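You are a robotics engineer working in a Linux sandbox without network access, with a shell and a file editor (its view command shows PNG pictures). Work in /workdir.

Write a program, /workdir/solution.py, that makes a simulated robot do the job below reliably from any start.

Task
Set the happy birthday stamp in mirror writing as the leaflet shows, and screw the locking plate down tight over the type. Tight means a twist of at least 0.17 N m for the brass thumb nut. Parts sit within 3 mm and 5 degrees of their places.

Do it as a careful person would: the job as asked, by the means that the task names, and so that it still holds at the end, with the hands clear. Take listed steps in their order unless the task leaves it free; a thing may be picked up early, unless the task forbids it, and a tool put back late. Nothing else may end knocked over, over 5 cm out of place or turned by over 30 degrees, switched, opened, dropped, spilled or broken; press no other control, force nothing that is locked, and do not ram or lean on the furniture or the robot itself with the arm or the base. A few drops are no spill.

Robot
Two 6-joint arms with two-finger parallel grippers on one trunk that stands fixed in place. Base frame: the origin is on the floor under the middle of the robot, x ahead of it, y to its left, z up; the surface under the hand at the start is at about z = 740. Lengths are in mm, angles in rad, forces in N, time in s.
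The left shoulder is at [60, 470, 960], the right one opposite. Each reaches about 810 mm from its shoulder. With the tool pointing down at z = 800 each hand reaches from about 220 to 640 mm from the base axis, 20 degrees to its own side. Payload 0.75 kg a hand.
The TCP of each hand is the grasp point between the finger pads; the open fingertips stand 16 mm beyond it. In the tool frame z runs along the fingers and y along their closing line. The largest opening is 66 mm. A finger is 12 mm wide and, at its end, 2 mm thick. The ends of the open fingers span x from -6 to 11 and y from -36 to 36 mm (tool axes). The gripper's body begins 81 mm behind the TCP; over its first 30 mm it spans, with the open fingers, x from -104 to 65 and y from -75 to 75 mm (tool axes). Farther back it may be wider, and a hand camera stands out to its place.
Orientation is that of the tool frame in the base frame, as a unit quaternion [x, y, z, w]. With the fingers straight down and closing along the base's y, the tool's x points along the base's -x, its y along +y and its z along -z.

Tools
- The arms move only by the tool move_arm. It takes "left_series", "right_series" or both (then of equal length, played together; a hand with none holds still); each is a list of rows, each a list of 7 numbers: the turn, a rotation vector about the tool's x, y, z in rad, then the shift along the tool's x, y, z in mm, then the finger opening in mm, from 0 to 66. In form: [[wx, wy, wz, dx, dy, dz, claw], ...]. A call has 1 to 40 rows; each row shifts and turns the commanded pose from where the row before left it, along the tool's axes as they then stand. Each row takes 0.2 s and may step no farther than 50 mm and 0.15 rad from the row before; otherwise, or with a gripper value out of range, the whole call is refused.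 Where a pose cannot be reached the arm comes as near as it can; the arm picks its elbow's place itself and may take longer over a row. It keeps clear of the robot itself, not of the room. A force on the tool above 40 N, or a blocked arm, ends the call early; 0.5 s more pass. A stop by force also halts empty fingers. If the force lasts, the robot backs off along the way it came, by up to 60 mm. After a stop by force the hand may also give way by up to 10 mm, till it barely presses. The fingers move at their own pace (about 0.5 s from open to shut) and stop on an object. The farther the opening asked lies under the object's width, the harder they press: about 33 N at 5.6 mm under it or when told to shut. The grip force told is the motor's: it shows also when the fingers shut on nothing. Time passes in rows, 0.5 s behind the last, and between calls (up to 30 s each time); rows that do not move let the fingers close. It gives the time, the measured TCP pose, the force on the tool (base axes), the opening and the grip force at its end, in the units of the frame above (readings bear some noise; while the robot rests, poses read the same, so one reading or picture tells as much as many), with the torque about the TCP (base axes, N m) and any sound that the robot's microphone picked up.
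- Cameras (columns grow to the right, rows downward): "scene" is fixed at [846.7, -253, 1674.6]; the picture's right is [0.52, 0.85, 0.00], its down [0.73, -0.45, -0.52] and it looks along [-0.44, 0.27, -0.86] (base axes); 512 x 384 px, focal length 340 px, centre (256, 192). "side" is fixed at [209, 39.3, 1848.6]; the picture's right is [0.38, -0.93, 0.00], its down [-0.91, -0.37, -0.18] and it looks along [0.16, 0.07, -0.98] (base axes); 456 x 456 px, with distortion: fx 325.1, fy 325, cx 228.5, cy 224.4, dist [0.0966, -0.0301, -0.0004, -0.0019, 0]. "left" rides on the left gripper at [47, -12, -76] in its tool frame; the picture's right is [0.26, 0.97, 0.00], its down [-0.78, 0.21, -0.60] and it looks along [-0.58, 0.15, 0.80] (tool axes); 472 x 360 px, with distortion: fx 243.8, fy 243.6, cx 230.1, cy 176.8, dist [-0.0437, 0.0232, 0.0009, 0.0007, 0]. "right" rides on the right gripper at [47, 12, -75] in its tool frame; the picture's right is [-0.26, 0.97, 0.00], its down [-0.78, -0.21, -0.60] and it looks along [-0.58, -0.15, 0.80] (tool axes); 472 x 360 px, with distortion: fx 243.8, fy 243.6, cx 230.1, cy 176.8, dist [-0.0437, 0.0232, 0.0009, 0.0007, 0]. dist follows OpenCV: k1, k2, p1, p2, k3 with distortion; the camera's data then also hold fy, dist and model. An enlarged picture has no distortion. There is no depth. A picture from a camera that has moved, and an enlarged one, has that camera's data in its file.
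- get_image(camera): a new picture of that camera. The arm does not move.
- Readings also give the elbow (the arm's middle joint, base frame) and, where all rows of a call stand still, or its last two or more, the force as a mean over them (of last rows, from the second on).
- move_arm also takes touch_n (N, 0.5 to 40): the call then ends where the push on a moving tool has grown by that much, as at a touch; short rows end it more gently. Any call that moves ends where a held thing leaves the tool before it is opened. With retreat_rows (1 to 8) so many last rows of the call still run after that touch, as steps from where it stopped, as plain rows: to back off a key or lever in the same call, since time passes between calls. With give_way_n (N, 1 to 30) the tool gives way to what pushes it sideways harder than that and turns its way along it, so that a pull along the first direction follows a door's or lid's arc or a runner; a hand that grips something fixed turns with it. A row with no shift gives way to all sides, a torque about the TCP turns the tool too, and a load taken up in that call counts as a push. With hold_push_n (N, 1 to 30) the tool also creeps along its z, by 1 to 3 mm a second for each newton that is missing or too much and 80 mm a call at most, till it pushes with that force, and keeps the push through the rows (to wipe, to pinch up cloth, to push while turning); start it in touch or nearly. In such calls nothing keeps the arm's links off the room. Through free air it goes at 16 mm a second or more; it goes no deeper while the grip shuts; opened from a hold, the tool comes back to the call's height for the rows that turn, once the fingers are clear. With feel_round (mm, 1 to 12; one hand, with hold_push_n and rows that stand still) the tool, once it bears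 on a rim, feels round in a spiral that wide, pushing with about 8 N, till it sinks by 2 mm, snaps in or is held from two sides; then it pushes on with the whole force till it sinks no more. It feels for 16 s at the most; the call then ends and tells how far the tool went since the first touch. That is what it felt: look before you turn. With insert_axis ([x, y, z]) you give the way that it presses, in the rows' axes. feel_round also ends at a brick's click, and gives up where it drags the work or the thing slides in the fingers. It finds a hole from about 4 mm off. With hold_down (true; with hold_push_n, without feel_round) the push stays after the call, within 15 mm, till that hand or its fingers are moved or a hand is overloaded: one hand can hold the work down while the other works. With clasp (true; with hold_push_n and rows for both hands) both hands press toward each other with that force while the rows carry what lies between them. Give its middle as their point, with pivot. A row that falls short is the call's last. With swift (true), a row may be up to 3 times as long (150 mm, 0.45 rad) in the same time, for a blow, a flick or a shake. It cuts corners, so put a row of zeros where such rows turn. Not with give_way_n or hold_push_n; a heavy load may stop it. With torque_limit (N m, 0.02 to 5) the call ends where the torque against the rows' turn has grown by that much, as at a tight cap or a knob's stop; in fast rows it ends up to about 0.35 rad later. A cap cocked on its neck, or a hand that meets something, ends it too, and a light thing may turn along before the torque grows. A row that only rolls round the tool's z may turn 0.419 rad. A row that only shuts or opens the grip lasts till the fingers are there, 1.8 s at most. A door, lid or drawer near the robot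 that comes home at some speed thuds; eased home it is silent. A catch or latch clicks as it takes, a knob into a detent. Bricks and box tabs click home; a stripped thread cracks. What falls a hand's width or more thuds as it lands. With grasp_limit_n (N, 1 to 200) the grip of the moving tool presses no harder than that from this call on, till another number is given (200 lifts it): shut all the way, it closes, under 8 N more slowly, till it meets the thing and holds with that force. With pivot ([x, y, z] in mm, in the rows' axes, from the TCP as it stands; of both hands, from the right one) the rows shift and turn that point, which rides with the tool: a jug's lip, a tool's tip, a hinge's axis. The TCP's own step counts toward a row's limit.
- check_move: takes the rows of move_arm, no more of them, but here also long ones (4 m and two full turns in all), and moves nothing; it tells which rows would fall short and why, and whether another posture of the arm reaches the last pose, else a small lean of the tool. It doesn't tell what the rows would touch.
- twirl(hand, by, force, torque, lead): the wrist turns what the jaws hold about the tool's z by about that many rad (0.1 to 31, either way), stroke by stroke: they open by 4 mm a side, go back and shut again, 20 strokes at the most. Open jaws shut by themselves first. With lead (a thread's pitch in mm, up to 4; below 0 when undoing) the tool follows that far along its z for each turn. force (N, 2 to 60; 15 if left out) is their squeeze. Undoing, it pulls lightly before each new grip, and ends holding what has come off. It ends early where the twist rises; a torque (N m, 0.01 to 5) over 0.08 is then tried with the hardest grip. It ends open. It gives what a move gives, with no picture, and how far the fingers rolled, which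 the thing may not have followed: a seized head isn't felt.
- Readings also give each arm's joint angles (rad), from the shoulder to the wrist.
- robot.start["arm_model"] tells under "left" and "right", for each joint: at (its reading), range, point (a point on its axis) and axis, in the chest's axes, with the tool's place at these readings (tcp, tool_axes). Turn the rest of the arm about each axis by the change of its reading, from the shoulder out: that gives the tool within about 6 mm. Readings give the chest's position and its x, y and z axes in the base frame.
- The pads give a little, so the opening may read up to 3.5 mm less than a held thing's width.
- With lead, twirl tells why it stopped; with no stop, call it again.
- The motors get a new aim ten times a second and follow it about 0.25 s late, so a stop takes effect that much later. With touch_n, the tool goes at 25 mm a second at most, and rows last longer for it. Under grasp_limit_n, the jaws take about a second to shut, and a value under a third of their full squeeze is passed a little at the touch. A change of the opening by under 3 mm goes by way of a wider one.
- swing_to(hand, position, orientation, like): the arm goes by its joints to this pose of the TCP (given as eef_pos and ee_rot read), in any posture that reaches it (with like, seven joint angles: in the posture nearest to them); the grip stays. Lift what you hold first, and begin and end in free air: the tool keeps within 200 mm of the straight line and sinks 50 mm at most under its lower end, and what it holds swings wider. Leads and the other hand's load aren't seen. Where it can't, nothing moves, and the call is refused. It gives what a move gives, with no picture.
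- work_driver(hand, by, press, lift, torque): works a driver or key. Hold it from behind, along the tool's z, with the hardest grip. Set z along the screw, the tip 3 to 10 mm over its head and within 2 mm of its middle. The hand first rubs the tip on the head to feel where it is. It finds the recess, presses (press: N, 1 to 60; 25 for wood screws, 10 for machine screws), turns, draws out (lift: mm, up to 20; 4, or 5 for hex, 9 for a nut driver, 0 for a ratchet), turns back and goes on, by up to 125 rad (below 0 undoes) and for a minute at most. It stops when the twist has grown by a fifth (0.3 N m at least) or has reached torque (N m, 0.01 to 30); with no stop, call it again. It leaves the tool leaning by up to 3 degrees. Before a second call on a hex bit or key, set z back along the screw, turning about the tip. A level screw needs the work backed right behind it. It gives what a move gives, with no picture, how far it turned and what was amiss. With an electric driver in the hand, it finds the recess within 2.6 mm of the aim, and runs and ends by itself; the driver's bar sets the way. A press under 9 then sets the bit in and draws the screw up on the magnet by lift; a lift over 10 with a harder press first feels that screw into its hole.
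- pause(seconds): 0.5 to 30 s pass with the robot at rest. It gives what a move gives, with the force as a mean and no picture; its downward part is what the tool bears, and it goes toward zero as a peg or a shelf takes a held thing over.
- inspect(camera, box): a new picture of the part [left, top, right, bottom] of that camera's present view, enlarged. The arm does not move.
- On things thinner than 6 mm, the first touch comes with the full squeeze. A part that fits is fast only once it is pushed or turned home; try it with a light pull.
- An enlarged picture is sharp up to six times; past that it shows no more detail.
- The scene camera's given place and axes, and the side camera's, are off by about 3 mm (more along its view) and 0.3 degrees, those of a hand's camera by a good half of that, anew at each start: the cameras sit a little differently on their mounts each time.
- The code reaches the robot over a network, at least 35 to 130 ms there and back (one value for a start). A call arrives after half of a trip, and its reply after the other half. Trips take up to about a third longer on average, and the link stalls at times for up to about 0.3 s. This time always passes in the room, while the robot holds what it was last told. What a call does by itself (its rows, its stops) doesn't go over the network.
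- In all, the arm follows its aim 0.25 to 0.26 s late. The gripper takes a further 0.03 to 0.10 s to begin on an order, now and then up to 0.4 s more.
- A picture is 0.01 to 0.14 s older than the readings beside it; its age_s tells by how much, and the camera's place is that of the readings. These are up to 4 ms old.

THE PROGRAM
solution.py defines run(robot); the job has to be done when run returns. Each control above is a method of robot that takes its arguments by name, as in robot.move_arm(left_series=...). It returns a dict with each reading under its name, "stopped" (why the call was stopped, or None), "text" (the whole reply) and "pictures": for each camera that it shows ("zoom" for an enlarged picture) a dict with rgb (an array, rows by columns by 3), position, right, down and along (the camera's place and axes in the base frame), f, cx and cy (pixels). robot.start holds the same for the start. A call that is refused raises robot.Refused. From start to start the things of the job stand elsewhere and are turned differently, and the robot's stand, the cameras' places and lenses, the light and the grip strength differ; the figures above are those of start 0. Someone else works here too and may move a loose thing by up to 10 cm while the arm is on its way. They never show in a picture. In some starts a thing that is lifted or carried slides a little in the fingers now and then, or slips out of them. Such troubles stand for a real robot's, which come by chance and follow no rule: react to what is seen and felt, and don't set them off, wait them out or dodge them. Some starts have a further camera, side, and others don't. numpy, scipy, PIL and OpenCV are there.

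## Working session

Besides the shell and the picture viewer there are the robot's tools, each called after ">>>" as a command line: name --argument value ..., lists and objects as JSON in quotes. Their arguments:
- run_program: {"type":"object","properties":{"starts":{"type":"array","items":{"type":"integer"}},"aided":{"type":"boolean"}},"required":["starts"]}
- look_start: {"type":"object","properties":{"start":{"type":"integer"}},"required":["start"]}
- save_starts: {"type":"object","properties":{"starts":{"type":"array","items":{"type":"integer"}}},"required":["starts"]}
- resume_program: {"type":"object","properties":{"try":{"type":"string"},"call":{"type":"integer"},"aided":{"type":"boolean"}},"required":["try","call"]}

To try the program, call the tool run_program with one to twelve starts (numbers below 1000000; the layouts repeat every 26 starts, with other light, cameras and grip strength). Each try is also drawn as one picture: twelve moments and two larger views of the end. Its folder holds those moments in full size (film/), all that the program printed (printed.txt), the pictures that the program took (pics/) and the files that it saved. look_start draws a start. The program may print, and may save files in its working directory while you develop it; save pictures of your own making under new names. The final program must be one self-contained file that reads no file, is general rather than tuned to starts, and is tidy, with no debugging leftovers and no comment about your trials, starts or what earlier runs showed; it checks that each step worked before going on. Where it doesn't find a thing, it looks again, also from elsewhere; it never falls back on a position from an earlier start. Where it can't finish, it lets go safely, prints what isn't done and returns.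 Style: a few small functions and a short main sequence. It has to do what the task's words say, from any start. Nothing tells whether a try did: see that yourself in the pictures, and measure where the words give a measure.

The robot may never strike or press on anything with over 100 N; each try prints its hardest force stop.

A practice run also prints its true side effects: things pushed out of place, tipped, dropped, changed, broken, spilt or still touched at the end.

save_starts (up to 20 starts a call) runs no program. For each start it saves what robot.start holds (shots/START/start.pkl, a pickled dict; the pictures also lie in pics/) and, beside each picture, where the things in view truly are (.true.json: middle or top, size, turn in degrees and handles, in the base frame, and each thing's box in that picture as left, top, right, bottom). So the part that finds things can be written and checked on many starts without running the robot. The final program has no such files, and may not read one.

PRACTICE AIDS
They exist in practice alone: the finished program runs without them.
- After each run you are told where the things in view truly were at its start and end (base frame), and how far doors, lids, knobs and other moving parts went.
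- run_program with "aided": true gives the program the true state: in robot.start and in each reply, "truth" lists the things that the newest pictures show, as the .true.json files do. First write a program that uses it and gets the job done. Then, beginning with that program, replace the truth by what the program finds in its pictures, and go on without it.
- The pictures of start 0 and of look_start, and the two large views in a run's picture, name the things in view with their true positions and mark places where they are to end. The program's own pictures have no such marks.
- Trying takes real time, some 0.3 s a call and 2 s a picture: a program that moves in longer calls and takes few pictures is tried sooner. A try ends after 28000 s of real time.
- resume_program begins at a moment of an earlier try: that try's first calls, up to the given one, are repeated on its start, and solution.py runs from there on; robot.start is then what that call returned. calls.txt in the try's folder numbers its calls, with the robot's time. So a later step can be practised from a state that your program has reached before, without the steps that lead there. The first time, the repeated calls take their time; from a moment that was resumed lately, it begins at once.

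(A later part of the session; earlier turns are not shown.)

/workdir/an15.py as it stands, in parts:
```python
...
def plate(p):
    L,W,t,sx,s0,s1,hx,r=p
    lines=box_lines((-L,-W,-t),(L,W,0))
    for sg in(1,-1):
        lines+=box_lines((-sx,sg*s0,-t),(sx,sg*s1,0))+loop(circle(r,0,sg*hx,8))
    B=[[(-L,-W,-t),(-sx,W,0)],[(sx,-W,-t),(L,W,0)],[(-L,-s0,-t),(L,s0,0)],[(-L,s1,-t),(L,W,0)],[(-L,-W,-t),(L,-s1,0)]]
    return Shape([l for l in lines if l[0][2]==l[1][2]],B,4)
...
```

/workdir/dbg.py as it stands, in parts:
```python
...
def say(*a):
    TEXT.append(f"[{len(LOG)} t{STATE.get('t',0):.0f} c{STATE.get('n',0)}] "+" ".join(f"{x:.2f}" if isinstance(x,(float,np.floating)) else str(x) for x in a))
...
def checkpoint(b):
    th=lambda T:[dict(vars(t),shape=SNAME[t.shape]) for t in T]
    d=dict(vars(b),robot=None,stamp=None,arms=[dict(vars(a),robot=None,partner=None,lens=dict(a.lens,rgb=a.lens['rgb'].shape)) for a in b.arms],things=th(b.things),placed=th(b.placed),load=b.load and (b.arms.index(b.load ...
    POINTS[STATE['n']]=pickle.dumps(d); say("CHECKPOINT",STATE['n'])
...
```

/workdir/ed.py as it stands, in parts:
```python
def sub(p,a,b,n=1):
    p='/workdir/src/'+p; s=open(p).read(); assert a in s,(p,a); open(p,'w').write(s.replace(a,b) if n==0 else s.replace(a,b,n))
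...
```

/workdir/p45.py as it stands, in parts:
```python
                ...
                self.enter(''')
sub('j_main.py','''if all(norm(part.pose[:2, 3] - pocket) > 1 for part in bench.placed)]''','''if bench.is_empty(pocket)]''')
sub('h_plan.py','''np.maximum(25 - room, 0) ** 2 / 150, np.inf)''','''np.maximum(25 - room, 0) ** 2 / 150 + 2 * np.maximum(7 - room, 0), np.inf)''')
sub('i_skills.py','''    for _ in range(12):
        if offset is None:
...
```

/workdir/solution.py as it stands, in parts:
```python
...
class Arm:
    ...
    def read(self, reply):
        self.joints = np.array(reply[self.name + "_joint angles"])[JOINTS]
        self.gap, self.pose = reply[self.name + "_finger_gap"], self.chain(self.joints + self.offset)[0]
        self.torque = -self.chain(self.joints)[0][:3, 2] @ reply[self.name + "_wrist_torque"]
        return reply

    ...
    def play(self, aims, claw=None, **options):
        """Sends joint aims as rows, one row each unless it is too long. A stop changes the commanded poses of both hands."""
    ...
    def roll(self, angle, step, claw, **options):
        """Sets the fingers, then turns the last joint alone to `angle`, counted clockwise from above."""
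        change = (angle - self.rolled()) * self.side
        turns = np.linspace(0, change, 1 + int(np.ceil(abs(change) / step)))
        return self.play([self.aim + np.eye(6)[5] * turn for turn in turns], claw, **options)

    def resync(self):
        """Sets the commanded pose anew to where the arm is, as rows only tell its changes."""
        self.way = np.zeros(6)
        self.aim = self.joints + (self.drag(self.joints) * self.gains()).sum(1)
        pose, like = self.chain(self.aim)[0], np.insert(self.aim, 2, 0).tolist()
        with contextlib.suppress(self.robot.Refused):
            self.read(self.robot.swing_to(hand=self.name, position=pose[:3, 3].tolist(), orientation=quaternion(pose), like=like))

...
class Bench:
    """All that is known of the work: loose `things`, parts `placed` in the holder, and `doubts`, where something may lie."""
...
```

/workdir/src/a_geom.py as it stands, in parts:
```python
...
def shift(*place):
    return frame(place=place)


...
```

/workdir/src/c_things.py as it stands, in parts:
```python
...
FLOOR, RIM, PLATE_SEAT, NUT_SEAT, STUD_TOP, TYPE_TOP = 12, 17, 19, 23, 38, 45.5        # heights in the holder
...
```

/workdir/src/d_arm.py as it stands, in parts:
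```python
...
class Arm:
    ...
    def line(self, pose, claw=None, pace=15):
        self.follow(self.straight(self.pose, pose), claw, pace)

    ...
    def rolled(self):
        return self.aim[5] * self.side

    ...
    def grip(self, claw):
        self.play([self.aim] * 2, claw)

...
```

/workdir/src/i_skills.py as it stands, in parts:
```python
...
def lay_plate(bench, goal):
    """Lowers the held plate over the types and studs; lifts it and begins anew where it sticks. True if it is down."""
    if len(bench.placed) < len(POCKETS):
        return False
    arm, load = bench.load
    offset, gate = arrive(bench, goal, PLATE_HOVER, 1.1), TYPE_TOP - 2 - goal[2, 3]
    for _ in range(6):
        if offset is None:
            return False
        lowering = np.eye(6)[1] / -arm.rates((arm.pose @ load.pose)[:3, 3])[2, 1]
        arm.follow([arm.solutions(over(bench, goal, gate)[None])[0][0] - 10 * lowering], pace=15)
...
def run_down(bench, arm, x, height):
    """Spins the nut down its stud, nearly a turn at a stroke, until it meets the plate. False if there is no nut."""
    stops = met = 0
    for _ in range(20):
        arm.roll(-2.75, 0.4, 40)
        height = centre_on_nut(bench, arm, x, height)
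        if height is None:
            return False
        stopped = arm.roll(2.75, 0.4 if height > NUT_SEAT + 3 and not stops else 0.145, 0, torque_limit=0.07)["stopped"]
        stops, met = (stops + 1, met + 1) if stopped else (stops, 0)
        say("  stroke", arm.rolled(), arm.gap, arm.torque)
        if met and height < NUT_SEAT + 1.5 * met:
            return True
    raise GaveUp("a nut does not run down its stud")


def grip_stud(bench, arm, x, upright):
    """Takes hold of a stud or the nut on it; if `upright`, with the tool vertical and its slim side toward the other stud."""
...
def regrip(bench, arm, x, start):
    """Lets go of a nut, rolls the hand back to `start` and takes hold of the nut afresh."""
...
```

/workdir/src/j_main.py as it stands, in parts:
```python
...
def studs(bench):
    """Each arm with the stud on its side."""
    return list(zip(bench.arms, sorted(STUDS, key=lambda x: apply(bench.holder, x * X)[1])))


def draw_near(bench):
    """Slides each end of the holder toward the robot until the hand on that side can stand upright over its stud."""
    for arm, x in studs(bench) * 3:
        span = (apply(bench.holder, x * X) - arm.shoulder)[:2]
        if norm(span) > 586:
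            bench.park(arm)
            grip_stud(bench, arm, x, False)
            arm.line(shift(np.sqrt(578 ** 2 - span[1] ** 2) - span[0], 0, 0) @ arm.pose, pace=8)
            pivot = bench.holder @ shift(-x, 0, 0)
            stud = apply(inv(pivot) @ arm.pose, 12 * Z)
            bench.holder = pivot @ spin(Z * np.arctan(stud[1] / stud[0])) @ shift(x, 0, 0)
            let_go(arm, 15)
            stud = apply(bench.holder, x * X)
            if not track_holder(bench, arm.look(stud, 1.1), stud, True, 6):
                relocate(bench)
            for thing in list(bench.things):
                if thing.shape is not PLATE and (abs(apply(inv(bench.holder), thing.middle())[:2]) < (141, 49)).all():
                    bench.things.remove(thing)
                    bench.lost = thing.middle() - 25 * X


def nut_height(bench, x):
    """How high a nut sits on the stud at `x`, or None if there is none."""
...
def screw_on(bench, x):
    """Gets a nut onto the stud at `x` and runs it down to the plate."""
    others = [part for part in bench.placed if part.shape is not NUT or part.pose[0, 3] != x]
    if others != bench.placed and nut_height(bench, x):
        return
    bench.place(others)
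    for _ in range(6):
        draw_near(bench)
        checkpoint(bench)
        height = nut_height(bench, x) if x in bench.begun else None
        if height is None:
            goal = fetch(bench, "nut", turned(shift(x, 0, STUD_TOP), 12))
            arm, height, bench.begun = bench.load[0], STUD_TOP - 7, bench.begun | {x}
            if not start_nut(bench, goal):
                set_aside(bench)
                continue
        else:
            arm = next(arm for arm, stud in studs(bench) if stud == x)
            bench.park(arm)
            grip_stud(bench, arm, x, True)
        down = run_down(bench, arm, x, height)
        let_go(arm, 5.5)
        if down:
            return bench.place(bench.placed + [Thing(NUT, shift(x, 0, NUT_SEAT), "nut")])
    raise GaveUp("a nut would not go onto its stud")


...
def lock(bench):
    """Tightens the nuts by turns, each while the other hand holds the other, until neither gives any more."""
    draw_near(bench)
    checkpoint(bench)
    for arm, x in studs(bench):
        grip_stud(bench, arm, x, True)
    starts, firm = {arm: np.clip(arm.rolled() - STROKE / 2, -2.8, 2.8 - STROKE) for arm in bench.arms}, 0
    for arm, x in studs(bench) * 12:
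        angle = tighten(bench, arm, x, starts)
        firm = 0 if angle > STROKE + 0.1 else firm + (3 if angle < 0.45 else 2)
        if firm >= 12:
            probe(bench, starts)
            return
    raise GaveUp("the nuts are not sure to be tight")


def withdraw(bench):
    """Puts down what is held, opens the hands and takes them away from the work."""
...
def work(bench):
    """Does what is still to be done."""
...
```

```bash
cd /workdir; for s in 2 25 69 61 55 22; do echo == $s; grep -E "twist|probe|stud |TEXT" runs/041_start$s/log.txt | tail -42 | cut -c1-200; done
```

```text
== 2
[200 t1176 c577]   stud right 23.30 2.32 121
[207 t1220 c605]   stud right 0.10 -0.37 331
[208 t1253 c617]   stud right 24.10 -2.59 22
[208 t1270 c627]   stud right 23.90 -2.41 22
[210 t1297 c640]   stud right 23.60 2.65 120
[226 t1477 c709]   stud right 23.70 2.67 120
[228 t1496 c719]   stud left 23.60 -2.00 360
[229 t1507 c724]   twist right 0 23.60 23.70 1.30 23.60 False
[231 t1523 c735]   twist right 1 23.90 23.40 0.75 23.60 True
[232 t1531 c740]   twist left 0 24.10 24.10 1.30 23.40 False
[233 t1540 c745]   twist left 1 23.30 23.50 1.30 23.40 False
[234 t1550 c750]   twist left 2 23.90 23.90 1.30 23.40 False
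[235 t1561 c755]   twist left 3 23.90 22.70 1.31 23.40 False
[236 t1574 c762]   twist left 4 23.60 21.60 1.29 23.40 True
[240 t1595 c780]   twist right 0 23.70 22.80 0.37 24.00 True
[243 t1614 c794]   twist left 0 24.10 20.30 1.30 23.50 False
[246 t1635 c809]   twist right 0 23.60 0.00 1.15 24.20 True
[249 t1655 c824]   twist left 0 23.90 22.40 0.61 23.70 True
[252 t1672 c839]   twist right 0 23.70 23.70 0.27 23.80 True
[253 t1683 c850]   probe right [18, 26, 16, 16, 17, 16, 17]
[254 t1693 c861]   probe left [13, 17, 10, 8, 12, 15, 15]
== 25
[201 t1234 c606]   stud right 23.90 2.44 120
[202 t1243 c613]   stud left 23.30 -2.21 360
[203 t1252 c620]   twist right 0 23.60 22.70 0.60 23.30 True
[206 t1270 c633]   twist left 0 23.80 23.80 1.29 23.60 False
[207 t1280 c638]   twist left 1 23.70 23.20 1.30 23.60 False
[208 t1290 c643]   twist left 2 23.50 22.90 1.30 23.60 False
[209 t1300 c650]   twist left 3 23.70 23.30 0.36 23.60 True
[210 t1310 c657]   twist right 0 23.50 20.60 0.88 23.00 True
[214 t1334 c676]   twist left 0 23.50 22.90 0.68 23.60 True
[215 t1344 c683]   twist right 0 23.60 20.90 0.84 22.90 True
[220 t1375 c706]   twist left 0 23.50 22.70 0.71 23.60 True
[223 t1396 c722]   twist right 0 23.70 22.50 0.66 23.50 True
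[227 t1420 c740]   twist left 0 23.40 22.80 1.03 23.50 True
[228 t1432 c751]   probe right [19, 14, 17, 17, 16, 15, 16]
[230 t1449 c766]   probe left [18, 18, 8, 12, 11, 15, 13]
== 69
[159 t933 c451]   stud right 4.90 -0.19 331
[193 t1229 c611]   stud right 23.80 2.62 120
[209 t1396 c682]   stud right 23.90 2.63 120
[210 t1406 c689]   stud left 23.80 -2.01 360
[211 t1417 c696]   twist right 0 23.50 21.70 0.85 23.80 True
[214 t1436 c709]   twist left 0 24.00 23.70 1.30 23.60 False
[215 t1448 c714]   twist left 1 23.40 23.50 1.30 23.60 False
[216 t1458 c719]   twist left 2 23.60 23.60 1.30 23.60 False
[217 t1471 c726]   twist left 3 23.70 23.10 1.24 23.60 True
[218 t1482 c733]   twist right 0 23.70 21.20 0.83 23.00 True
[224 t1514 c755]   twist left 0 24.10 23.70 1.29 23.80 False
[225 t1525 c760]   twist left 1 23.80 22.00 1.29 23.80 False
[227 t1543 c771]   twist left 2 23.90 24.00 1.29 23.80 False
[228 t1553 c776]   twist left 3 23.80 21.80 1.29 23.80 False
[230 t1569 c785]   twist left 4 23.80 23.60 1.29 23.80 False
[231 t1579 c790]   twist left 5 23.80 22.20 1.30 23.80 False
[233 t1597 c800]   twist left 6 23.90 22.40 1.28 23.80 False
[234 t1608 c805]   twist left 7 23.50 23.70 1.31 23.80 False
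[235 t1619 c810]   twist left 8 23.50 23.50 1.29 23.80 False
[236 t1629 c817]   twist left 9 23.50 21.70 0.70 23.80 True
[239 t1651 c832]   twist right 0 23.90 20.20 0.85 23.80 True
[242 t1671 c845]   twist left 0 23.60 23.60 1.30 23.60 False
[243 t1682 c850]   twist left 1 23.60 23.60 1.29 23.60 False
[244 t1693 c857]   twist left 2 23.80 21.60 0.76 23.60 True
[247 t1714 c872]   twist right 0 23.90 20.60 0.90 23.40 True
[250 t1735 c887]   twist left 0 23.60 21.30 0.81 23.60 True
[253 t1759 c904]   twist right 0 23.70 21.20 0.85 23.80 True
[256 t1780 c919]   twist left 0 23.90 21.20 0.85 23.60 True
[259 t1801 c934]   twist right 0 23.60 22.60 0.74 23.70 True
[262 t1824 c950]   twist left 0 23.40 21.20 1.00 23.70 True
[265 t1847 c969]   probe right [18, 16, 15, 11, 14, 13, 19]
[266 t1859 c980]   probe left [20, 17, 28, 19, 20, 21, 18]
== 61
[212 t1301 c617]   stud right 24.30 2.31 360
[213 t1312 c624]   stud left 24.10 -2.41 120
[214 t1322 c629]   twist right 0 23.90 23.90 1.30 24.10 False
[215 t1333 c634]   twist right 1 23.50 23.50 1.30 24.10 False
[216 t1346 c641]   twist right 2 23.50 23.60 1.28 24.10 True
[217 t1354 c648]   twist left 0 23.80 23.70 0.23 23.60 True
[218 t1364 c655]   twist right 0 24.00 23.50 0.63 23.70 True
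[219 t1372 c662]   twist left 0 23.60 23.50 0.25 23.50 True
[220 t1381 c669]   twist right 0 23.80 23.40 0.35 23.50 True
[221 t1391 c674]   twist left 0 23.60 23.80 1.30 23.40 False
[222 t1400 c681]   twist left 1 23.40 23.30 0.27 23.40 True
[223 t1409 c688]   twist right 0 24.00 23.60 0.41 23.30 True
[224 t1420 c695]   twist left 0 23.60 0.00 0.92 23.60 True
[227 t1440 c710]   twist right 0 23.70 23.60 0.80 23.50 True
[228 t1448 c717]   twist left 0 23.50 23.50 0.31 23.60 True
[229 t1456 c724]   twist right 0 23.90 24.00 0.08 23.50 True
[230 t1468 c735]   probe right [20, 28, 29, 18, 28, 16, 26]
[231 t1480 c746]   probe left [24, 27, 20, 19, 14, 15, 14]
== 55
[202 t1304 c620]   stud right 23.70 2.39 120
[203 t1313 c627]   stud left 23.50 -2.20 360
[204 t1321 c634]   twist right 0 23.80 23.80 0.04 23.50 True
[205 t1331 c639]   twist left 0 23.30 23.30 1.30 23.80 False
[206 t1342 c644]   twist left 1 23.60 23.60 1.30 23.80 False
[207 t1352 c651]   twist left 2 23.30 23.30 0.51 23.80 True
[208 t1359 c658]   twist right 0 23.60 23.50 0.04 23.30 True
[209 t1368 c665]   twist left 0 23.60 23.60 0.41 23.50 True
[210 t1375 c672]   twist right 0 23.70 23.70 0.07 23.60 True
[211 t1383 c679]   twist left 0 23.50 23.30 0.09 23.80 True
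[212 t1394 c690]   probe right [31, 30, 34, 35, 31, 28, 29]
[213 t1406 c701]   probe left [15, 16, 19, 23, 28, 30, 32]
== 22
[228 t1416 c652]   stud right 23.80 2.80 360
[229 t1426 c658]   stud left 23.40 -2.01 120
[230 t1435 c663]   twist right 0 23.40 23.40 1.30 23.40 False
[231 t1444 c668]   twist right 1 23.70 23.70 1.30 23.40 False
[232 t1454 c673]   twist right 2 23.90 23.90 1.30 23.40 False
[233 t1463 c678]   twist right 3 23.50 23.50 1.30 23.40 False
[234 t1474 c685]   twist right 4 23.60 23.60 1.13 23.40 True
[235 t1482 c692]   twist left 0 23.40 23.50 0.11 23.60 True
[236 t1490 c699]   twist right 0 23.10 23.10 0.14 23.50 True
[237 t1498 c706]   twist left 0 23.40 23.40 0.07 23.10 True
[238 t1506 c713]   twist right 0 23.70 23.80 0.13 23.40 True
[239 t1517 c724]   probe right [16, 18, 15, 19, 25, 26, 33]
[240 t1529 c735]   probe left [27, 30, 40, 39, 38, 37, 37]
```

```bash
cd /workdir; nproc; for d in $(ls -d runs/0[23]* runs/04* | awk -F_ '{print $1}' | sort -u); do n=$(ls -d ${d}_* | wc -l); f=$(ls -d ${d}_* | head -1); echo $d $n $(stat -c '%y' $f/printed.txt | cut -c1-19) $(tail -1 $f/printed.txt | cut -c1-60); done; cat src/g_world.py
```

```text
2
runs/020 1 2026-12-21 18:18:08 cpu 3 t 387.4
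runs/021 1 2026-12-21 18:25:35 cpu 36 t 518.9
runs/022 1 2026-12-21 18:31:12 cpu 15 t 329.1
runs/023 1 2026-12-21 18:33:17 cpu 1 t 302.8
runs/024 1 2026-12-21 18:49:03 cpu 171 t 1160.2
runs/025 1 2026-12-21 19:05:01 cpu 10 t 1044.3
runs/026 1 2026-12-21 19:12:33 cpu 5 t 422.4
runs/027 1 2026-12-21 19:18:46 cpu 14 t 402.7
runs/028 1 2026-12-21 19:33:43 cpu 39 t 661.2
runs/029 4 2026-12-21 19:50:53 cpu 165 t 779.8
runs/030 6 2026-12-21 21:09:15 cpu 196 t 659.5
runs/031 4 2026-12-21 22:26:29 cpu 213 t 1570.7
runs/032 10 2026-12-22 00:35:15 cpu 239 t 2642.6
runs/034 1
runs/035 10 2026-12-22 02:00:21 cpu 268 t 1340.4
runs/036 1 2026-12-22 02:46:53 cpu 1 t 62.8
runs/037 1 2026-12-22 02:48:28 cpu 1 t 49.8
runs/038 1 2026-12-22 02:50:48 cpu 1 t 67.3
runs/039 12 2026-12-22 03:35:38 cpu 240 t 1396.5
runs/040 12 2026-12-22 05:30:19 cpu 325 t 1646.9
runs/041 12 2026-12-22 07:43:57 cpu 311 t 1496.6
runs/042 5 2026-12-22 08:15:15 18.6 15.9 0.1


# ---------------------------------------------------------------- what lies where

class Thing:
    def __init__(self, shape, pose, name=None):
        self.shape, self.pose, self.name, self.score, self.tries = shape, pose, name, 0, 0

    def middle(self):
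        return apply(self.pose, self.shape.middle)

    def corners(self):
        return apply(self.pose, self.shape.corners)


class Relief:
    """The height of what stands on the table, on a 1 mm grid: as it is, and widened by 2, 6 and 20 mm."""

    def __init__(self, solids):
        height = np.full((1600, 1100), TABLE, "i2")
        for corners in sorted(solids, key=lambda corners: corners[:, 2].max()):
            hull = cv2.convexHull(np.round((corners[:, :2] + [0, 800]) * 8).astype("i4"))
            cv2.fillConvexPoly(height, hull, round(corners[:, 2].max()), shift=3)
        self.maps = [cv2.dilate(height, np.ones((2 * margin + 1,) * 2)) for margin in (0, 2, 5, 20)]

    def depth(self, points, margin):
        """How deep the deepest of the points is in it."""
        column, row = np.moveaxis(np.clip(points[..., :2] + [0.5, 800.5], 0, [1099, 1599]).astype(int), -1, 0)
        return (self.maps[margin][row, column] - points[..., 2]).max(-1)


class Bench:
    """All that is known of the work: loose `things`, parts `placed` in the holder, and `doubts`, where something may lie."""

    def __init__(self, robot):
        self.robot, self.arms = robot, [Arm(robot, name) for name in ("right", "left")]
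        self.arms[1].partner, self.arms[0].partner = self.arms
        self.things, self.placed, self.doubts, self.failures = [], [], [], []
        self.load, self.stamp, self.known, self.begun = None, HOLDER, 0, set()
        self.holder = self.board = self.leaflet = self.battens = self.lost = self.origin = None

    def place(self, parts):
        self.placed, self.stamp = parts, stamp_with([part for part in parts if part.shape is not NUT])

    def count(self):
        """How many of the types and nuts are accounted for."""
        return min(sum(thing.shape is not PLATE for thing in self.things + self.placed), len(POCKETS) + len(STUDS))

    def covered(self):
        return any(part.shape is PLATE for part in self.placed)

    def is_empty(self, pocket):
        return all(part.shape is not TYPE or norm(part.pose[:2, 3] - pocket) > 1 for part in self.placed)

    def ground(self, point):
        if (abs(apply(inv(self.holder), point)[:2]) < (127, 34)).all():
            return BOARD + (NUT_SEAT if self.covered() else RIM)
        return BOARD if (abs(apply(inv(self.board), point)[:2]) < (160, 340)).all() else TABLE

    def relief(self, without=None):
        solids = [corners_of([(0, -700, 0), (190, 700, 850)]), apply(self.board, WORK_BOARD.corners)]
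        solids += [apply(self.leaflet, corners_of([(x, -215, 0), (x + 9, 215, 0)])) for x in range(0, 297, 9)]
        solids += [apply(self.battens, corners_of([(x - 6, -44, -8), (x + 6, 44, 0)])) for x in (-90, 90)]
        for thing in [Thing(self.stamp, self.holder)] + [t for t in self.things if t is not without]:
            solids += list(thing.corners().reshape(-1, 8, 3))
        return Relief(solids)

    def park(self, but=None):
        for arm in self.arms:
            if arm is not but and not arm.parked:
                self.fly(arm, arm.home())
                arm.parked = True

    def travel(self, arm, pose, claw=None):
        """Takes a hand to a pose in free air; the other arm goes home first."""
        self.park(arm)
        self.fly(arm, pose, claw)

    def fly(self, arm, pose, claw=None):
        """Moves an arm by its joints, lifted over all that is in the way."""
        relief, points, clearance = self.relief(), hand_points(np.array([22.0]), 22)[0], 18
        if self.load and self.load[0] is arm:
            shape = self.load[1].shape
            points = np.r_[points, apply(self.load[1].pose, np.r_[shape.points, shape.corners])]
            clearance = 35 if shape is PLATE else clearance
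        end = arm.solutions(pose[None])[0][0]
        path = np.linspace(arm.joints, end, 2 + int(abs(end - arm.joints).max() / 0.08))
        for joints in path:
            for _ in range(4):
                hand = apply(arm.chain(joints + arm.offset)[0], points)
                lack = max(relief.depth(hand, 3) + clearance, BOARD + 45 - hand[:, 2].min())
                joints[1] -= max(lack, 0) / norm(hand[0, :2] - arm.shoulder[:2])
        arm.follow([*path, end], claw)

    def look_at(self, arm, point, zoom):
        """A hand's picture, in which the holder and what is in it block the sight."""
        view = arm.look(point, zoom)
        view.blocks = [(self.holder, self.stamp.boxes)]
        return view

    def update(self, thing, view, score, pose):
        score += view.focal / norm(pose[:3, 3] - view.pose[:3, 3]) / 10
        if thing.shape is TYPE:
            sure, name, turned = read_glyph(view, pose)
            crosswise = abs(turned[:3, 0] @ pose[:3, 0]) < 0.5
            if sure > 0.62 and crosswise:
                turned = fit(TYPE, view, turned, (8, 8, 6, 0.04, 0.04, 0.1))[1]
            if sure > 0.62 and (not crosswise or evidence(TYPE, view, turned) >= evidence(TYPE, view, pose)):
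                thing.name, thing.pose, thing.score = name, turned, score
                return
            if thing.name and pose[:3, 0] @ thing.pose[:3, 0] < 0:
                pose = pose @ spin(Z * np.pi)
        if score > thing.score:
            thing.pose, thing.score = pose, score

    def is_solid(self, view, shape, pose):
        """False for what only seems to lie on the holder: an upended or faceless type, a thing sunk in it or one that it shows through."""
        middle, (holder, boxes) = apply(pose, shape.middle), view.blocks[0]
        if self.ground(middle) <= BOARD or shape is TYPE and read_glyph(view, pose)[0] > 0.62:
            return True
        if shape is TYPE and not -0.55 < pose[2, 2] < 0.9:
            return False
        core = apply(inv(holder) @ pose, shape.middle + np.outer((-0.25, 0, 0.25), np.ptp(shape.corners, axis=0) * Z))
        if ((boxes[:, None, 0] - 3.5 < core) & (core < boxes[:, None, 1] + 3.5)).all(-1).any():
            return False
        k, pixels, along, _ = self.stamp.seen(view, holder)
        outline = cv2.convexHull(view.project(middle + 0.75 * (apply(pose, shape.corners) - middle)).astype("f4"))
        behind = [i for i, pixel in enumerate(pixels) if cv2.pointPolygonTest(outline, tuple(pixel), False) > 0]
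        return len(behind) < 3 or nearest_edges(view, pixels[behind], along[behind], 1.5, self.stamp.signed[k[behind]])[2].mean() < 0.4

    def enter(self, view, pixel, witness=None):
        """Enters the type or nut near a pixel, if there is one, and masks it. An unclear one needs a `witness` picture."""
        point = view.on_level(pixel, BOARD + 10)
        sight = view.pose[:3, 3] - point
        if apply(inv(self.board), point)[0] < -215 or sight[2] < 0.45 * norm(sight) or not view.clear(pixel[None])[0]:
            return False
        found = [(score, pose, shape) for score, pose, shape in identify(view, pixel, self.ground(point))[:6] if score > 0.25]
        if witness:
            checks = [cross_check(shape, pose, view, witness, self.ground) for _, pose, shape in found]
            found = [(both + 0.12 * (score > 0.42 and self.ground(point) <= BOARD), pose, shape)
                     for (score, _, shape), (both, pose) in zip(found, checks) if both]
            say("  witness", *[f"{s:.2f} {'N' if h is NUT else 'T'}{np.degrees(np.arccos(p[2, 2])):.0f}" for s, p, h in found if s], point.round())
        found = [(score, pose, shape) for score, pose, shape in found if score > (0.4 if witness else 0.3) and self.is_solid(view, shape, pose)]
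        if not found:
            return False
        score, pose, shape = best(found)
        middle = apply(pose, shape.middle)
        if any(norm(middle - apply(self.holder, part.middle())) < 12 for part in self.placed):
            return False
        clear = score > 0.42 and self.ground(middle) <= BOARD or shape is TYPE and read_glyph(view, pose)[0] > 0.62
        if witness or clear and not leans(pose):
            near = [t for t in self.things if t.shape is shape and norm((t.middle() - middle)[:2]) < 13]
            if not near:
                near = [Thing(shape, pose, "nut" if shape is NUT else None)]
                self.things += near
            self.update(near[0], view, score, pose)
        else:
            self.doubts.append(middle)
        view.cover(shape, pose, 1.2)
        return True

    def enter_tipped(self, views):
        """Enters and masks the types that all views show fallen over in their pockets."""
        for pocket, turn in itertools.product(filter(self.is_empty, POCKETS), (0, np.pi)):
            starts = [view.blocks[0][0] @ shift(*pocket, 0) @ spin(Z * turn) @ TIPPED for view in views]
            scores, poses = zip(*[fit(TYPE, view, pose, (2, 2, 2, 0.03, 0.15, 0.03), axes=pose[:3, :3]) for view, pose in zip(views, starts)])
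            if min(scores) > 0.58:
                say("tipped", pocket, scores)
                fallen = Thing(TYPE, poses[0])
                self.things = [thing for thing in self.things if norm(thing.middle() - fallen.middle()) > 13] + [fallen]
                for view, pose in zip(views, poses):
                    view.cover(TYPE, pose, 1.2)

    def observe(self, view):
        """Enters the types and nuts that a picture shows beside the large things."""
        scale, tried = view.focal / norm(view.on_level(view.size / 2, BOARD) - view.pose[:3, 3]), []
        for _ in range(2):
            clear = view.open.copy()
            for shape, pose in [(self.stamp, self.holder), (LEAFLET, self.leaflet @ shift(12, 0, 0)), (PLATE, self.battens)]:
                view.hide(apply(pose, shape.corners * [1.03, 1.1 if shape is not LEAFLET else 1, 1]))
            spots = [spot for spot in view.spots(min(scale, 3))[:12] if all(norm(spot - other) > 3 * scale for other in tried)]
            view.open, tried = clear, tried + spots
            if not sum(self.enter(view, spot) for spot in spots):
                break
        note("observe", view, [(t.shape, t.pose) for t in self.things])

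    def view_from_above(self, point, distance, zoom, yaw=0.0, slant=0, aside=0):
        """A picture of a place by the nearer hand, or None if neither gets there."""
        for arm in sorted(self.arms, key=lambda arm: norm(arm.shoulder - point)):
            pose = arm.vantage(point - rot(Z * yaw) @ Y * aside * arm.side, distance, yaw, slant)
            if pose is not None:
                self.travel(arm, pose, None if self.load else 10 if aside else 66)
                return self.look_at(arm, point, zoom)
        return None

    def visit(self, point, yaw=0.0):
        view = self.view_from_above(point, 300, 2.4, yaw)
        if view:
            self.observe(view)

    def examine(self, points, yaw=0.0):
        """Looks from two sides for what lies at some places near each other."""
        views = [self.view_from_above(np.mean(points, 0), 230, 2.2, yaw, 0, aside) for aside in (0, 105)]
        if all(views):
            for view in views:
                view.blocks = []
                holder = fit(self.stamp, view, self.holder, (2, 2, 1, 0.008, 0.008, 0.02), (4, 3, 2, 2))[1]
                view.blocks = [(holder, self.stamp.boxes)]
                for part in self.placed:
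                    if part.shape is not PLATE:
                        view.cover(part.shape, holder @ part.pose, 0.5)
            self.enter_tipped(views)
            for point in points:
                self.enter(views[0], views[0].project(point), views[1])
            for view in views:
                note("examine", view, [(t.shape, t.pose) for t in self.things])

    def comb(self, pose, height):
        """Looks for a part that lies on or against the holder or the plate."""
        for x in (-64, 64):
            places = itertools.product(range(x - 56, x + 57, 28), (-42, -14, 14, 42), [height])
            self.examine(apply(pose, list(places)), heading(pose) % np.pi - np.pi / 2)

    def clear_doubts(self, yaw=0.0):
        examined = []
        while self.doubts:
            point = self.doubts.pop()
            if all(norm((point - other)[:2]) > 14 for other in examined + [thing.middle() for thing in self.things]):
                examined.append(point)
                say("doubt", point.round())
                self.examine([point], yaw)

    def look_round(self, done):
        """Looks at more and more places, from where a part was last seen outward, until `done()`."""
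        lost = np.r_[self.lost[:2], BOARD + 15]
        tiles = sorted(self.tiles(), key=lambda tile: norm(tile - lost))
        looks = [(self.visit, point) for point in [lost] + tiles] + [(self.visit, tile + (45, 60, 0), 1.2) for tile in tiles]
        soon = len(looks) if self.count() >= self.known else 1 if self.ground(lost) > BOARD else 6
        looks.insert(soon, (self.comb, self.holder, RIM + 5))
        looks.insert(max(soon, 8), (self.comb, self.battens, 10))
        for k, (look, *place) in enumerate(looks):
            self.clear_doubts(1.2 * (k > len(tiles) + 3))
            if done():
                return
            say("look round", look.__name__)
            look(*place)

    def locate(self, shape, guess, name):
        """Looks from several sides for the holder or the plate, which is no longer where it was."""
        for yaw, span in ((0, 40), (1.2, 180), (-1.2, 180)):
            view = self.view_from_above(np.r_[guess[:2, 3], BOARD + 15], 320, 1.2, yaw)
            if view:
                view.blocks, heights = (view.blocks, (8, 0, PLATE_SEAT, 44)) if shape is PLATE else ([], (0,))
                yaws = np.degrees(heading(guess)) + np.arange(-span, span, 2.5)
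                score, seen = best(anywhere(shape, view, np.r_[guess[:2, 3], BOARD + up], yaws, 130) for up in heights)
                note("locate", view, [(shape, seen)], score)
                say("locate", name, score, deg(seen))
                if score > 0.4:
                    return fit(shape, view, seen, (6, 6, 6, 0.05, 0.05, 0.05))[1]
        raise GaveUp(f"the {name} is not to be seen")

    def tiles(self):
        """Places that cover the table, in an order that is quick to go through."""
        return [apply(self.board, (x, side * y, 15)) for side in (-1, 1) for i, y in enumerate((410, 245, 80))
                for x in (-145, -25, 95, 215)[::(-1) ** i]]stat: cannot statx 'runs/034_start9/printed.txt': No such file or directory
tail: cannot open 'runs/034_start9/printed.txt' for reading: No such file or directory
```

```bash
cd /workdir; cp -r src src_bak043; cat ed.py; cat mk.sh; cat > p46.py <<'E'
from ed import *
sub('j_main.py','''        draw_near(bench)
        checkpoint(bench)
        height = nut_height(bench, x) if x in bench.begun else None
        if height is None:
''','''        height = nut_height(bench, x) if x in bench.begun else None
        draw_near(bench)
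        checkpoint(bench)
        if height is None:
''')
sub('i_skills.py','''        say("  stroke", arm.rolled(), arm.gap, arm.torque)
        if met and height < NUT_SEAT + 1.5 * met:
            return True
''','''        say("  stroke", arm.rolled(), arm.gap, arm.torque)
        if arm.gap < 19:
            arm.grip(40)
            arm.line(shift(0, 0, 18) @ arm.pose)
        elif met and height < NUT_SEAT + 1.5 * met:
            return True
''')
E
grep -h "stroke" runs/04[01]_*/log.txt | awk '{print int($6)}' | sort -n | uniq -c; grep -n -B12 -A25 "stroke .* [0-9]\.[0-9]* [-0-9.]*$" runs/041_start2/log.txt | cut -c1-150 | head -120
```

```text
def sub(p,a,b,n=1):
    p='/workdir/src/'+p; s=open(p).read(); assert a in s,(p,a); open(p,'w').write(s.replace(a,b) if n==0 else s.replace(a,b,n))
def cut(p,a,b,new):
    p='/workdir/src/'+p; s=open(p).read(); i=s.index(a); j=s.index(b,i) if b else len(s); open(p,'w').write(s[:i]+new+s[j:])
#!/bin/sh
# mk.sh [run call]: dev build, optionally resuming from a checkpoint
cd /workdir; cat src/*.py dbg.py main.py > solution.py
if [ -n "$1" ]; then python -c "
import pickle,glob;P=pickle.load(open(glob.glob('runs/$1*')[0]+'/points.pkl','rb'));print('RESUME=(%r,%d)'%(P[$2],$2))" >> solution.py; else echo "RESUME=None" >> solution.py; fi
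python -c "import solution"
      1 0
    318 23
      5 24
422-[185 t1035 c523]   stroke 2.75 24.00 0.03
423-[185 t1039 c525]   holder 0.60 [-0.34  1.68 -0.3   0.    0.07 -0.51]
424-[186 t1039 c525]   nut 0.63 [111.08   0.63  27.34  -0.37  -0.     0.51] [-0.15  1.19 18.66]
425-[186 t1046 c527]   stroke 2.75 24.00 0.07
426-[186 t1050 c529]   holder 0.64 [-1.69 -0.58  0.38 -0.02  0.32 -0.32]
427-[187 t1050 c529]   nut 0.61 [111.42   0.79  26.15  -0.37  -0.04   0.32] [-0.77  0.82 18.33]
428-[187 t1058 c531]   stroke 2.75 23.80 0.08
429-[187 t1062 c533]   holder 0.57 [-0.01  0.3   0.02  0.03  0.27 -0.18]
430-[188 t1062 c533]   nut 0.59 [111.25   0.79  25.34  -0.52  -0.13   0.18] [-0.1   0.43 19.15]
431-[188 t1078 c535]   stroke 2.75 23.90 0.06
432-[188 t1081 c537]   holder 0.52 [-1.7  -0.29 -0.23 -0.09  0.3   0.8 ]
433-[189 t1081 c537]   nut 0.64 [111.07   0.31  23.72  -0.31  -0.32  -0.81] [ 1.01 -4.21 19.3 ]
434:[189 t1097 c539]   stroke 2.75 0.10 0.06
435-[189 t1101 c541]   holder 0.17 [ 7.89 -2.81  0.05  0.07  0.03  3.57]
436-[190 t1101 c541]   nut 0.10 [112.9    0.46  24.69  -0.16  -0.03   0.  ] [ 0.19  2.55 19.45]
437-[190 t1105 c544]   holder 0.14 [ 7.62  5.17  0.02 -0.01 -0.02  1.85]
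438-[191 t1105 c544]   nut 0.08 [114.29  -2.94  25.85   0.05  -0.13   0.  ] [-1.49 -0.08 26.46]
439-[191 t1109 c547]   holder 0.16 [ 6.37  3.91 -0.28  0.09  0.11  2.  ]
440-[192 t1109 c547]   nut 0.09 [112.03  -3.97  26.35  -0.06  -0.21   0.  ] [-1.6  -1.28 33.05]
441-[192 t1112 c550]   holder 0.15 [ 6.24  4.51  0.1  -0.03 -0.05  1.57]
442-[193 t1112 c550]   nut 0.08 [111.28  -3.47  26.17  -0.12   0.08  -0.  ] [-2.73 -1.5  34.41]
443-[193 t1116 c553]   holder 0.16 [ 5.87  4.62 -0.31 -0.07  0.15  2.  ]
444-[194 t1116 c553]   nut 0.08 [112.2   -4.83  25.99   0.02  -0.03  -0.  ] [-3.6  -2.06 33.39]
445-[194 t1120 c556]   holder 0.14 [ 8.89 12.48 -0.01  0.04 -0.   -5.51]
446-[195 t1120 c556]   nut 0.08 [111.67  -0.63  24.13   0.07   0.18   0.  ] [-2.05  1.45 39.19]
447-[195 t1124 c559]   holder 0.14 [ 9.09 16.41  0.21  0.11 -0.06 -6.23]
448-[196 t1124 c559]   nut 0.07 [113.38  -3.73  26.17   0.01   0.19   0.  ] [-4.78 -0.68 33.49]
449-[196 t1131 c563] CHECKPOINT 563
450-[196 t1137 c565]   holder 0.25 [ 7.06 -2.51  0.8  -0.08 -0.1  -0.27]
451-[198 t1147 c568] locate holder 0.63 [444.83  95.42 750.21   0.16  -0.32 -87.28]
452-[198 t1164 c571]   holder 0.69 [ 0.13  1.21 -0.02  0.2  -0.21 -0.  ]
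453-[199 t1164 c571] has nut 0.78 [111.22  -0.8   27.7 ]
454-[199 t1170 c573]   holder 0.62 [ 0.4  -1.71 -1.35 -0.    0.2   0.87]
455-[199 t1173 c574]   settle [ 0.35 -0.57 -0.52]
456-[199 t1173 c575]   holder 0.59 [-0.92 -0.77  0.12 -0.06  0.18  0.17]
457-[200 t1173 c575]   nut 0.70 [110.75  -0.58  25.28  -0.04  -0.47  -0.16] [ 0.16 -0.73 18.49]
458-[200 t1176 c577]   stud right 23.30 2.32 121
459-[200 t1180 c579]   holder 0.23 [ -4.61 -12.14   0.01   0.05   0.11   8.73]
```

```bash
cd /workdir; cat > p46.py <<'E'
from ed import *
sub('j_main.py','''        draw_near(bench)
        checkpoint(bench)
        height = nut_height(bench, x) if x in bench.begun else None
        if height is None:
''','''        height = nut_height(bench, x) if x in bench.begun else None
        draw_near(bench)
        checkpoint(bench)
        if height is None:
''')
sub('i_skills.py','''        say("  stroke", arm.rolled(), arm.gap, arm.torque)
''','''        say("  stroke", arm.rolled(), arm.gap, arm.torque)
        if arm.gap < 19:
            return False
''')
sub('i_skills.py','until it meets the plate. False if there is no nut."""','until it meets the plate. False if the nut is lost."""')
E
python p46.py
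cat > main_exp.py <<'E'
def set_types(bench): pass
def lag(arm): return round(1000*(arm.aim-arm.joints)[5]*arm.side)
def shot(bench,arm,x,start,limit,step,span=0.6):
    regrip(bench,arm,x,start); b,g,f=arm.joints[5]*arm.side,arm.gap,STATE['last'][arm.name+'_grip_force']
    st=arm.roll(start+span,step,0,torque_limit=limit)['stopped']
    say("  SHOT",arm.name,"lim",limit,"step",step,"F",f,"ang",arm.joints[5]*arm.side-b,"gap",g,arm.gap,"T",arm.torque,bool(st))
def creep(arm,step,n):
    T=[]
    for k in range(n):
        arm.play([arm.aim+np.eye(6)[5]*step*arm.side],0); T.append((round(arm.torque*100),lag(arm)))
    say("  CREEP",arm.name,step,T,arm.gap)
def probe(bench,starts):
    robot=bench.robot
    for arm,x in studs(bench):
        s=starts[arm]+0.3
        for limit in (0.14,0.17,0.2,0.23,0.17,0.2): shot(bench,arm,x,s,limit,0.05)
        for limit in (0.2,0.26): shot(bench,arm,x,s,limit,0.3)
        if arm.partner.gap<21: regrip(bench,arm.partner,-x,starts[arm.partner])
        regrip(bench,arm,x,s); creep(arm,-0.025,10)
        arm.roll(s-0.7,0.1,0)
        regrip(bench,arm,x,s-0.3); creep(arm,0.05,18)
        regrip(bench,arm,x,s); creep(arm,-0.025,10)
        regrip(bench,arm,x,s)
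        r=arm.partner.read(arm.read(robot.twirl(hand=arm.name,by=1.5,force=60,torque=0.22,lead=1)))
        say("  TWIRL",r['stopped'],arm.gap); arm.claw=arm.gap+1; arm.resync(); arm.partner.resync()
        for limit in (0.17,0.2): shot(bench,arm,x,s,limit,0.05)
@dev
def run(robot):
    import traceback
    bench=Bench(robot)
    try:
        work(bench)
        print("DONE")
    except Exception as why:
        say("GAVEUP",traceback.format_exc()); print(TEXT[-1][-260:])
    finally:
        withdraw(bench)
E
cat src/*.py dbg.py main_exp.py | sed 's/    if len(bench.placed) < len(POCKETS):/    if False:/; s/if firm >= 12:/if firm >= 8:/' > solution.py; python -c "import solution"; grep -n "if False" solution.py
```

```text
1502:    if False:
```

>>> run_program --starts '[2,25,69,22]' --aided true

```text
start 2: the program ran to its end; ended at 1140 s after 661 calls; force stops 0; side effects: none; picture: runs/043_start2/film.png
truly, at the start (base frame, mm): greeting stamp holder middle [460.0, 35.0, 768.0], turned -90.0 degrees; leaf type middle [347.0, 275.0, 766.0], turned 169.0 degrees; flower type middle [546.0, 333.0, 766.0], turned -41.0 degrees; letter h type middle [339.0, 211.0, 766.0], turned -34.0 degrees; letter a type middle [391.0, 453.0, 757.0], turned -160.0 degrees; letter p type middle [556.0, -269.0, 766.0], turned 146.0 degrees; letter p type middle [337.0, 92.0, 766.0], turned 82.0 degrees; letter y type middle [344.0, -194.0, 766.0], turned 56.0 degrees; flower type middle [518.0, -32.0, 766.0], turned 13.0 degrees; leaf type middle [511.0, 433.0, 757.0], turned -103.0 degrees; letter b type middle [413.0, -317.0, 757.0], turned -73.0 degrees; letter i type middle [536.0, 26.0, 766.0], turned 105.0 degrees; letter r type middle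 [607.0, 284.0, 766.0], turned 25.0 degrees; letter t type middle [303.0, -45.0, 757.0], turned 55.0 degrees; letter h type middle [548.0, -170.0, 766.0], turned -23.0 degrees; letter d type middle [390.0, 166.0, 766.0], turned -65.0 degrees
truly, at the end (base frame, mm): greeting stamp holder middle [448.0, 43.0, 768.0], turned -96.0 degrees; leaf type middle [347.0, 275.0, 766.0], turned 169.0 degrees; flower type middle [546.0, 333.0, 766.0], turned -41.0 degrees; letter h type middle [339.0, 211.0, 766.0], turned -34.0 degrees; letter a type middle [391.0, 453.0, 757.0], turned -160.0 degrees; letter p type middle [556.0, -269.0, 766.0], turned 146.0 degrees; letter p type middle [337.0, 92.0, 766.0], turned 82.0 degrees; letter y type middle [344.0, -194.0, 766.0], turned 56.0 degrees; flower type middle [518.0, -32.0, 766.0], turned 13.0 degrees; leaf type middle [511.0, 433.0, 757.0], turned -103.0 degrees; letter b type middle [413.0, -317.0, 757.0], turned -73.0 degrees; letter i type middle [536.0, 26.0, 766.0], turned 105.0 degrees; letter r type middle [607.0, 284.0, 766.0], turned 25.0 degrees; letter t type middle [303.0, -45.0, 757.0], turned 55.0 degrees; letter h type middle [548.0, -170.0, 766.0], turned -23.0 degrees; letter d type middle [390.0, 166.0, 766.0], turned -65.0 degrees
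DONE
cpu 153 t 1140.3

start 25: the program ran to its end; ended at 1004 s after 575 calls; force stops 0; side effects: none; picture: runs/043_start25/film.png
truly, at the start (base frame, mm): greeting stamp holder middle [460.0, 35.0, 768.0], turned -90.0 degrees; leaf type middle [355.0, -9.0, 766.0], turned 56.0 degrees; flower type middle [583.0, 327.0, 766.0], turned -88.0 degrees; letter h type middle [359.0, 462.0, 757.0], turned 21.0 degrees; letter a type middle [526.0, 116.0, 766.0], turned -34.0 degrees; letter p type middle [476.0, -344.0, 757.0], turned 34.0 degrees; letter p type middle [341.0, 316.0, 766.0], turned -126.0 degrees; letter y type middle [508.0, -248.0, 766.0], turned -175.0 degrees; flower type middle [304.0, 108.0, 747.0], turned -144.0 degrees; leaf type middle [374.0, 264.0, 766.0], turned -7.0 degrees; letter b type middle [447.0, -396.0, 757.0], turned -11.0 degrees; letter i type middle [308.0, -105.0, 757.0], turned 166.0 degrees; letter r type middle [430.0, 364.0, 766.0], turned -67.0 degrees; letter t type middle [551.0, -280.0, 766.0], turned 93.0 degrees; letter h type middle [478.0, -196.0, 766.0], turned 27.0 degrees; letter d type middle [493.0, 387.0, 757.0], turned -84.0 degrees
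truly, at the end (base frame, mm): greeting stamp holder middle [428.0, 54.0, 768.0], turned -98.0 degrees; leaf type middle [355.0, -9.0, 766.0], turned 56.0 degrees; flower type middle [583.0, 327.0, 766.0], turned -88.0 degrees; letter h type middle [359.0, 462.0, 757.0], turned 21.0 degrees; letter a type middle [526.0, 116.0, 766.0], turned -34.0 degrees; letter p type middle [476.0, -344.0, 757.0], turned 34.0 degrees; letter p type middle [341.0, 316.0, 766.0], turned -126.0 degrees; letter y type middle [508.0, -248.0, 766.0], turned -175.0 degrees; flower type middle [304.0, 108.0, 747.0], turned -144.0 degrees; leaf type middle [374.0, 264.0, 766.0], turned -7.0 degrees; letter b type middle [447.0, -396.0, 757.0], turned -11.0 degrees; letter i type middle [308.0, -105.0, 757.0], turned 166.0 degrees; letter r type middle [430.0, 364.0, 766.0], turned -67.0 degrees; letter t type middle [551.0, -280.0, 766.0], turned 93.0 degrees; letter h type middle [478.0, -196.0, 766.0], turned 27.0 degrees; letter d type middle [493.0, 387.0, 757.0], turned -84.0 degrees
DONE
cpu 138 t 1003.5

start 69: the program ran to its end; ended at 1105 s after 601 calls; force stops 0; side effects: none; picture: runs/043_start69/film.png
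truly, at the start (base frame, mm): greeting stamp holder middle [460.0, 85.0, 768.0], turned -90.0 degrees; leaf type middle [383.0, 463.0, 757.0], turned 117.0 degrees; flower type middle [344.0, 128.0, 766.0], turned -31.0 degrees; letter h type middle [305.0, 244.0, 747.0], turned -123.0 degrees; letter a type middle [635.0, 457.0, 757.0], turned -132.0 degrees; letter p type middle [387.0, 185.0, 766.0], turned 120.0 degrees; letter p type middle [342.0, 56.0, 766.0], turned 95.0 degrees; letter y type middle [393.0, 15.0, 766.0], turned 16.0 degrees; flower type middle [367.0, 347.0, 766.0], turned -88.0 degrees; leaf type middle [513.0, 495.0, 757.0], turned -175.0 degrees; letter b type middle [418.0, -66.0, 766.0], turned 88.0 degrees; letter i type middle [299.0, -144.0, 757.0], turned 78.0 degrees; letter r type middle [336.0, 294.0, 766.0], turned -168.0 degrees; letter t type middle [294.0, 78.0, 757.0], turned -173.0 degrees; letter h type middle [549.0, -322.0, 757.0], turned -92.0 degrees; letter d type middle [470.0, 460.0, 757.0], turned -69.0 degrees
truly, at the end (base frame, mm): greeting stamp holder middle [420.0, 74.0, 768.0], turned -100.0 degrees; leaf type middle [383.0, 463.0, 757.0], turned 117.0 degrees; flower type middle [344.0, 128.0, 766.0], turned -31.0 degrees; letter h type middle [305.0, 244.0, 747.0], turned -123.0 degrees; letter a type middle [635.0, 457.0, 757.0], turned -132.0 degrees; letter p type middle [387.0, 185.0, 766.0], turned 120.0 degrees; letter p type middle [342.0, 56.0, 766.0], turned 95.0 degrees; letter y type middle [368.0, 28.0, 766.0], turned -10.0 degrees; flower type middle [367.0, 347.0, 766.0], turned -88.0 degrees; leaf type middle [513.0, 495.0, 757.0], turned -175.0 degrees; letter b type middle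 [415.0, -72.0, 766.0], turned 80.0 degrees; letter i type middle [299.0, -144.0, 757.0], turned 78.0 degrees; letter r type middle [336.0, 294.0, 766.0], turned -168.0 degrees; letter t type middle [294.0, 78.0, 757.0], turned -173.0 degrees; letter h type middle [549.0, -322.0, 757.0], turned -92.0 degrees; letter d type middle [470.0, 460.0, 757.0], turned -69.0 degrees
DONE
cpu 152 t 1104.9

start 22: the program ran to its end; ended at 905 s after 529 calls; force stops 0; side effects: none; picture: runs/043_start22/film.png
truly, at the start (base frame, mm): greeting stamp holder middle [410.0, 19.0, 768.0], turned 68.0 degrees; leaf type middle [581.0, 260.0, 766.0], turned 76.0 degrees; flower type middle [462.0, 369.0, 766.0], turned -172.0 degrees; letter h type middle [301.0, 66.0, 757.0], turned 47.0 degrees; letter a type middle [558.0, 295.0, 766.0], turned 93.0 degrees; letter p type middle [297.0, 106.0, 757.0], turned 162.0 degrees; letter p type middle [606.0, 315.0, 766.0], turned -130.0 degrees; letter y type middle [606.0, -212.0, 766.0], turned -12.0 degrees; flower type middle [383.0, 410.0, 757.0], turned -173.0 degrees; leaf type middle [354.0, 181.0, 766.0], turned 138.0 degrees; letter b type middle [529.0, -52.0, 766.0], turned -127.0 degrees; letter i type middle [340.0, -166.0, 766.0], turned 145.0 degrees; letter r type middle [380.0, 364.0, 766.0], turned 63.0 degrees; letter t type middle [368.0, -368.0, 757.0], turned 169.0 degrees; letter h type middle [510.0, -213.0, 766.0], turned 121.0 degrees; letter d type middle [386.0, 458.0, 757.0], turned -34.0 degrees
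truly, at the end (base frame, mm): greeting stamp holder middle [414.0, 13.0, 768.0], turned 62.0 degrees; leaf type middle [581.0, 260.0, 766.0], turned 76.0 degrees; flower type middle [462.0, 369.0, 766.0], turned -172.0 degrees; letter h type middle [301.0, 66.0, 757.0], turned 47.0 degrees; letter a type middle [558.0, 295.0, 766.0], turned 93.0 degrees; letter p type middle [297.0, 106.0, 757.0], turned 162.0 degrees; letter p type middle [606.0, 315.0, 766.0], turned -130.0 degrees; letter y type middle [606.0, -212.0, 766.0], turned -12.0 degrees; flower type middle [383.0, 410.0, 757.0], turned -173.0 degrees; leaf type middle [354.0, 181.0, 766.0], turned 138.0 degrees; letter b type middle [529.0, -52.0, 766.0], turned -127.0 degrees; letter i type middle [340.0, -166.0, 766.0], turned 146.0 degrees; letter r type middle [380.0, 364.0, 766.0], turned 63.0 degrees; letter t type middle [368.0, -368.0, 757.0], turned 169.0 degrees; letter h type middle [510.0, -213.0, 766.0], turned 121.0 degrees; letter d type middle [386.0, 458.0, 757.0], turned -34.0 degrees
DONE
cpu 129 t 905.4
```

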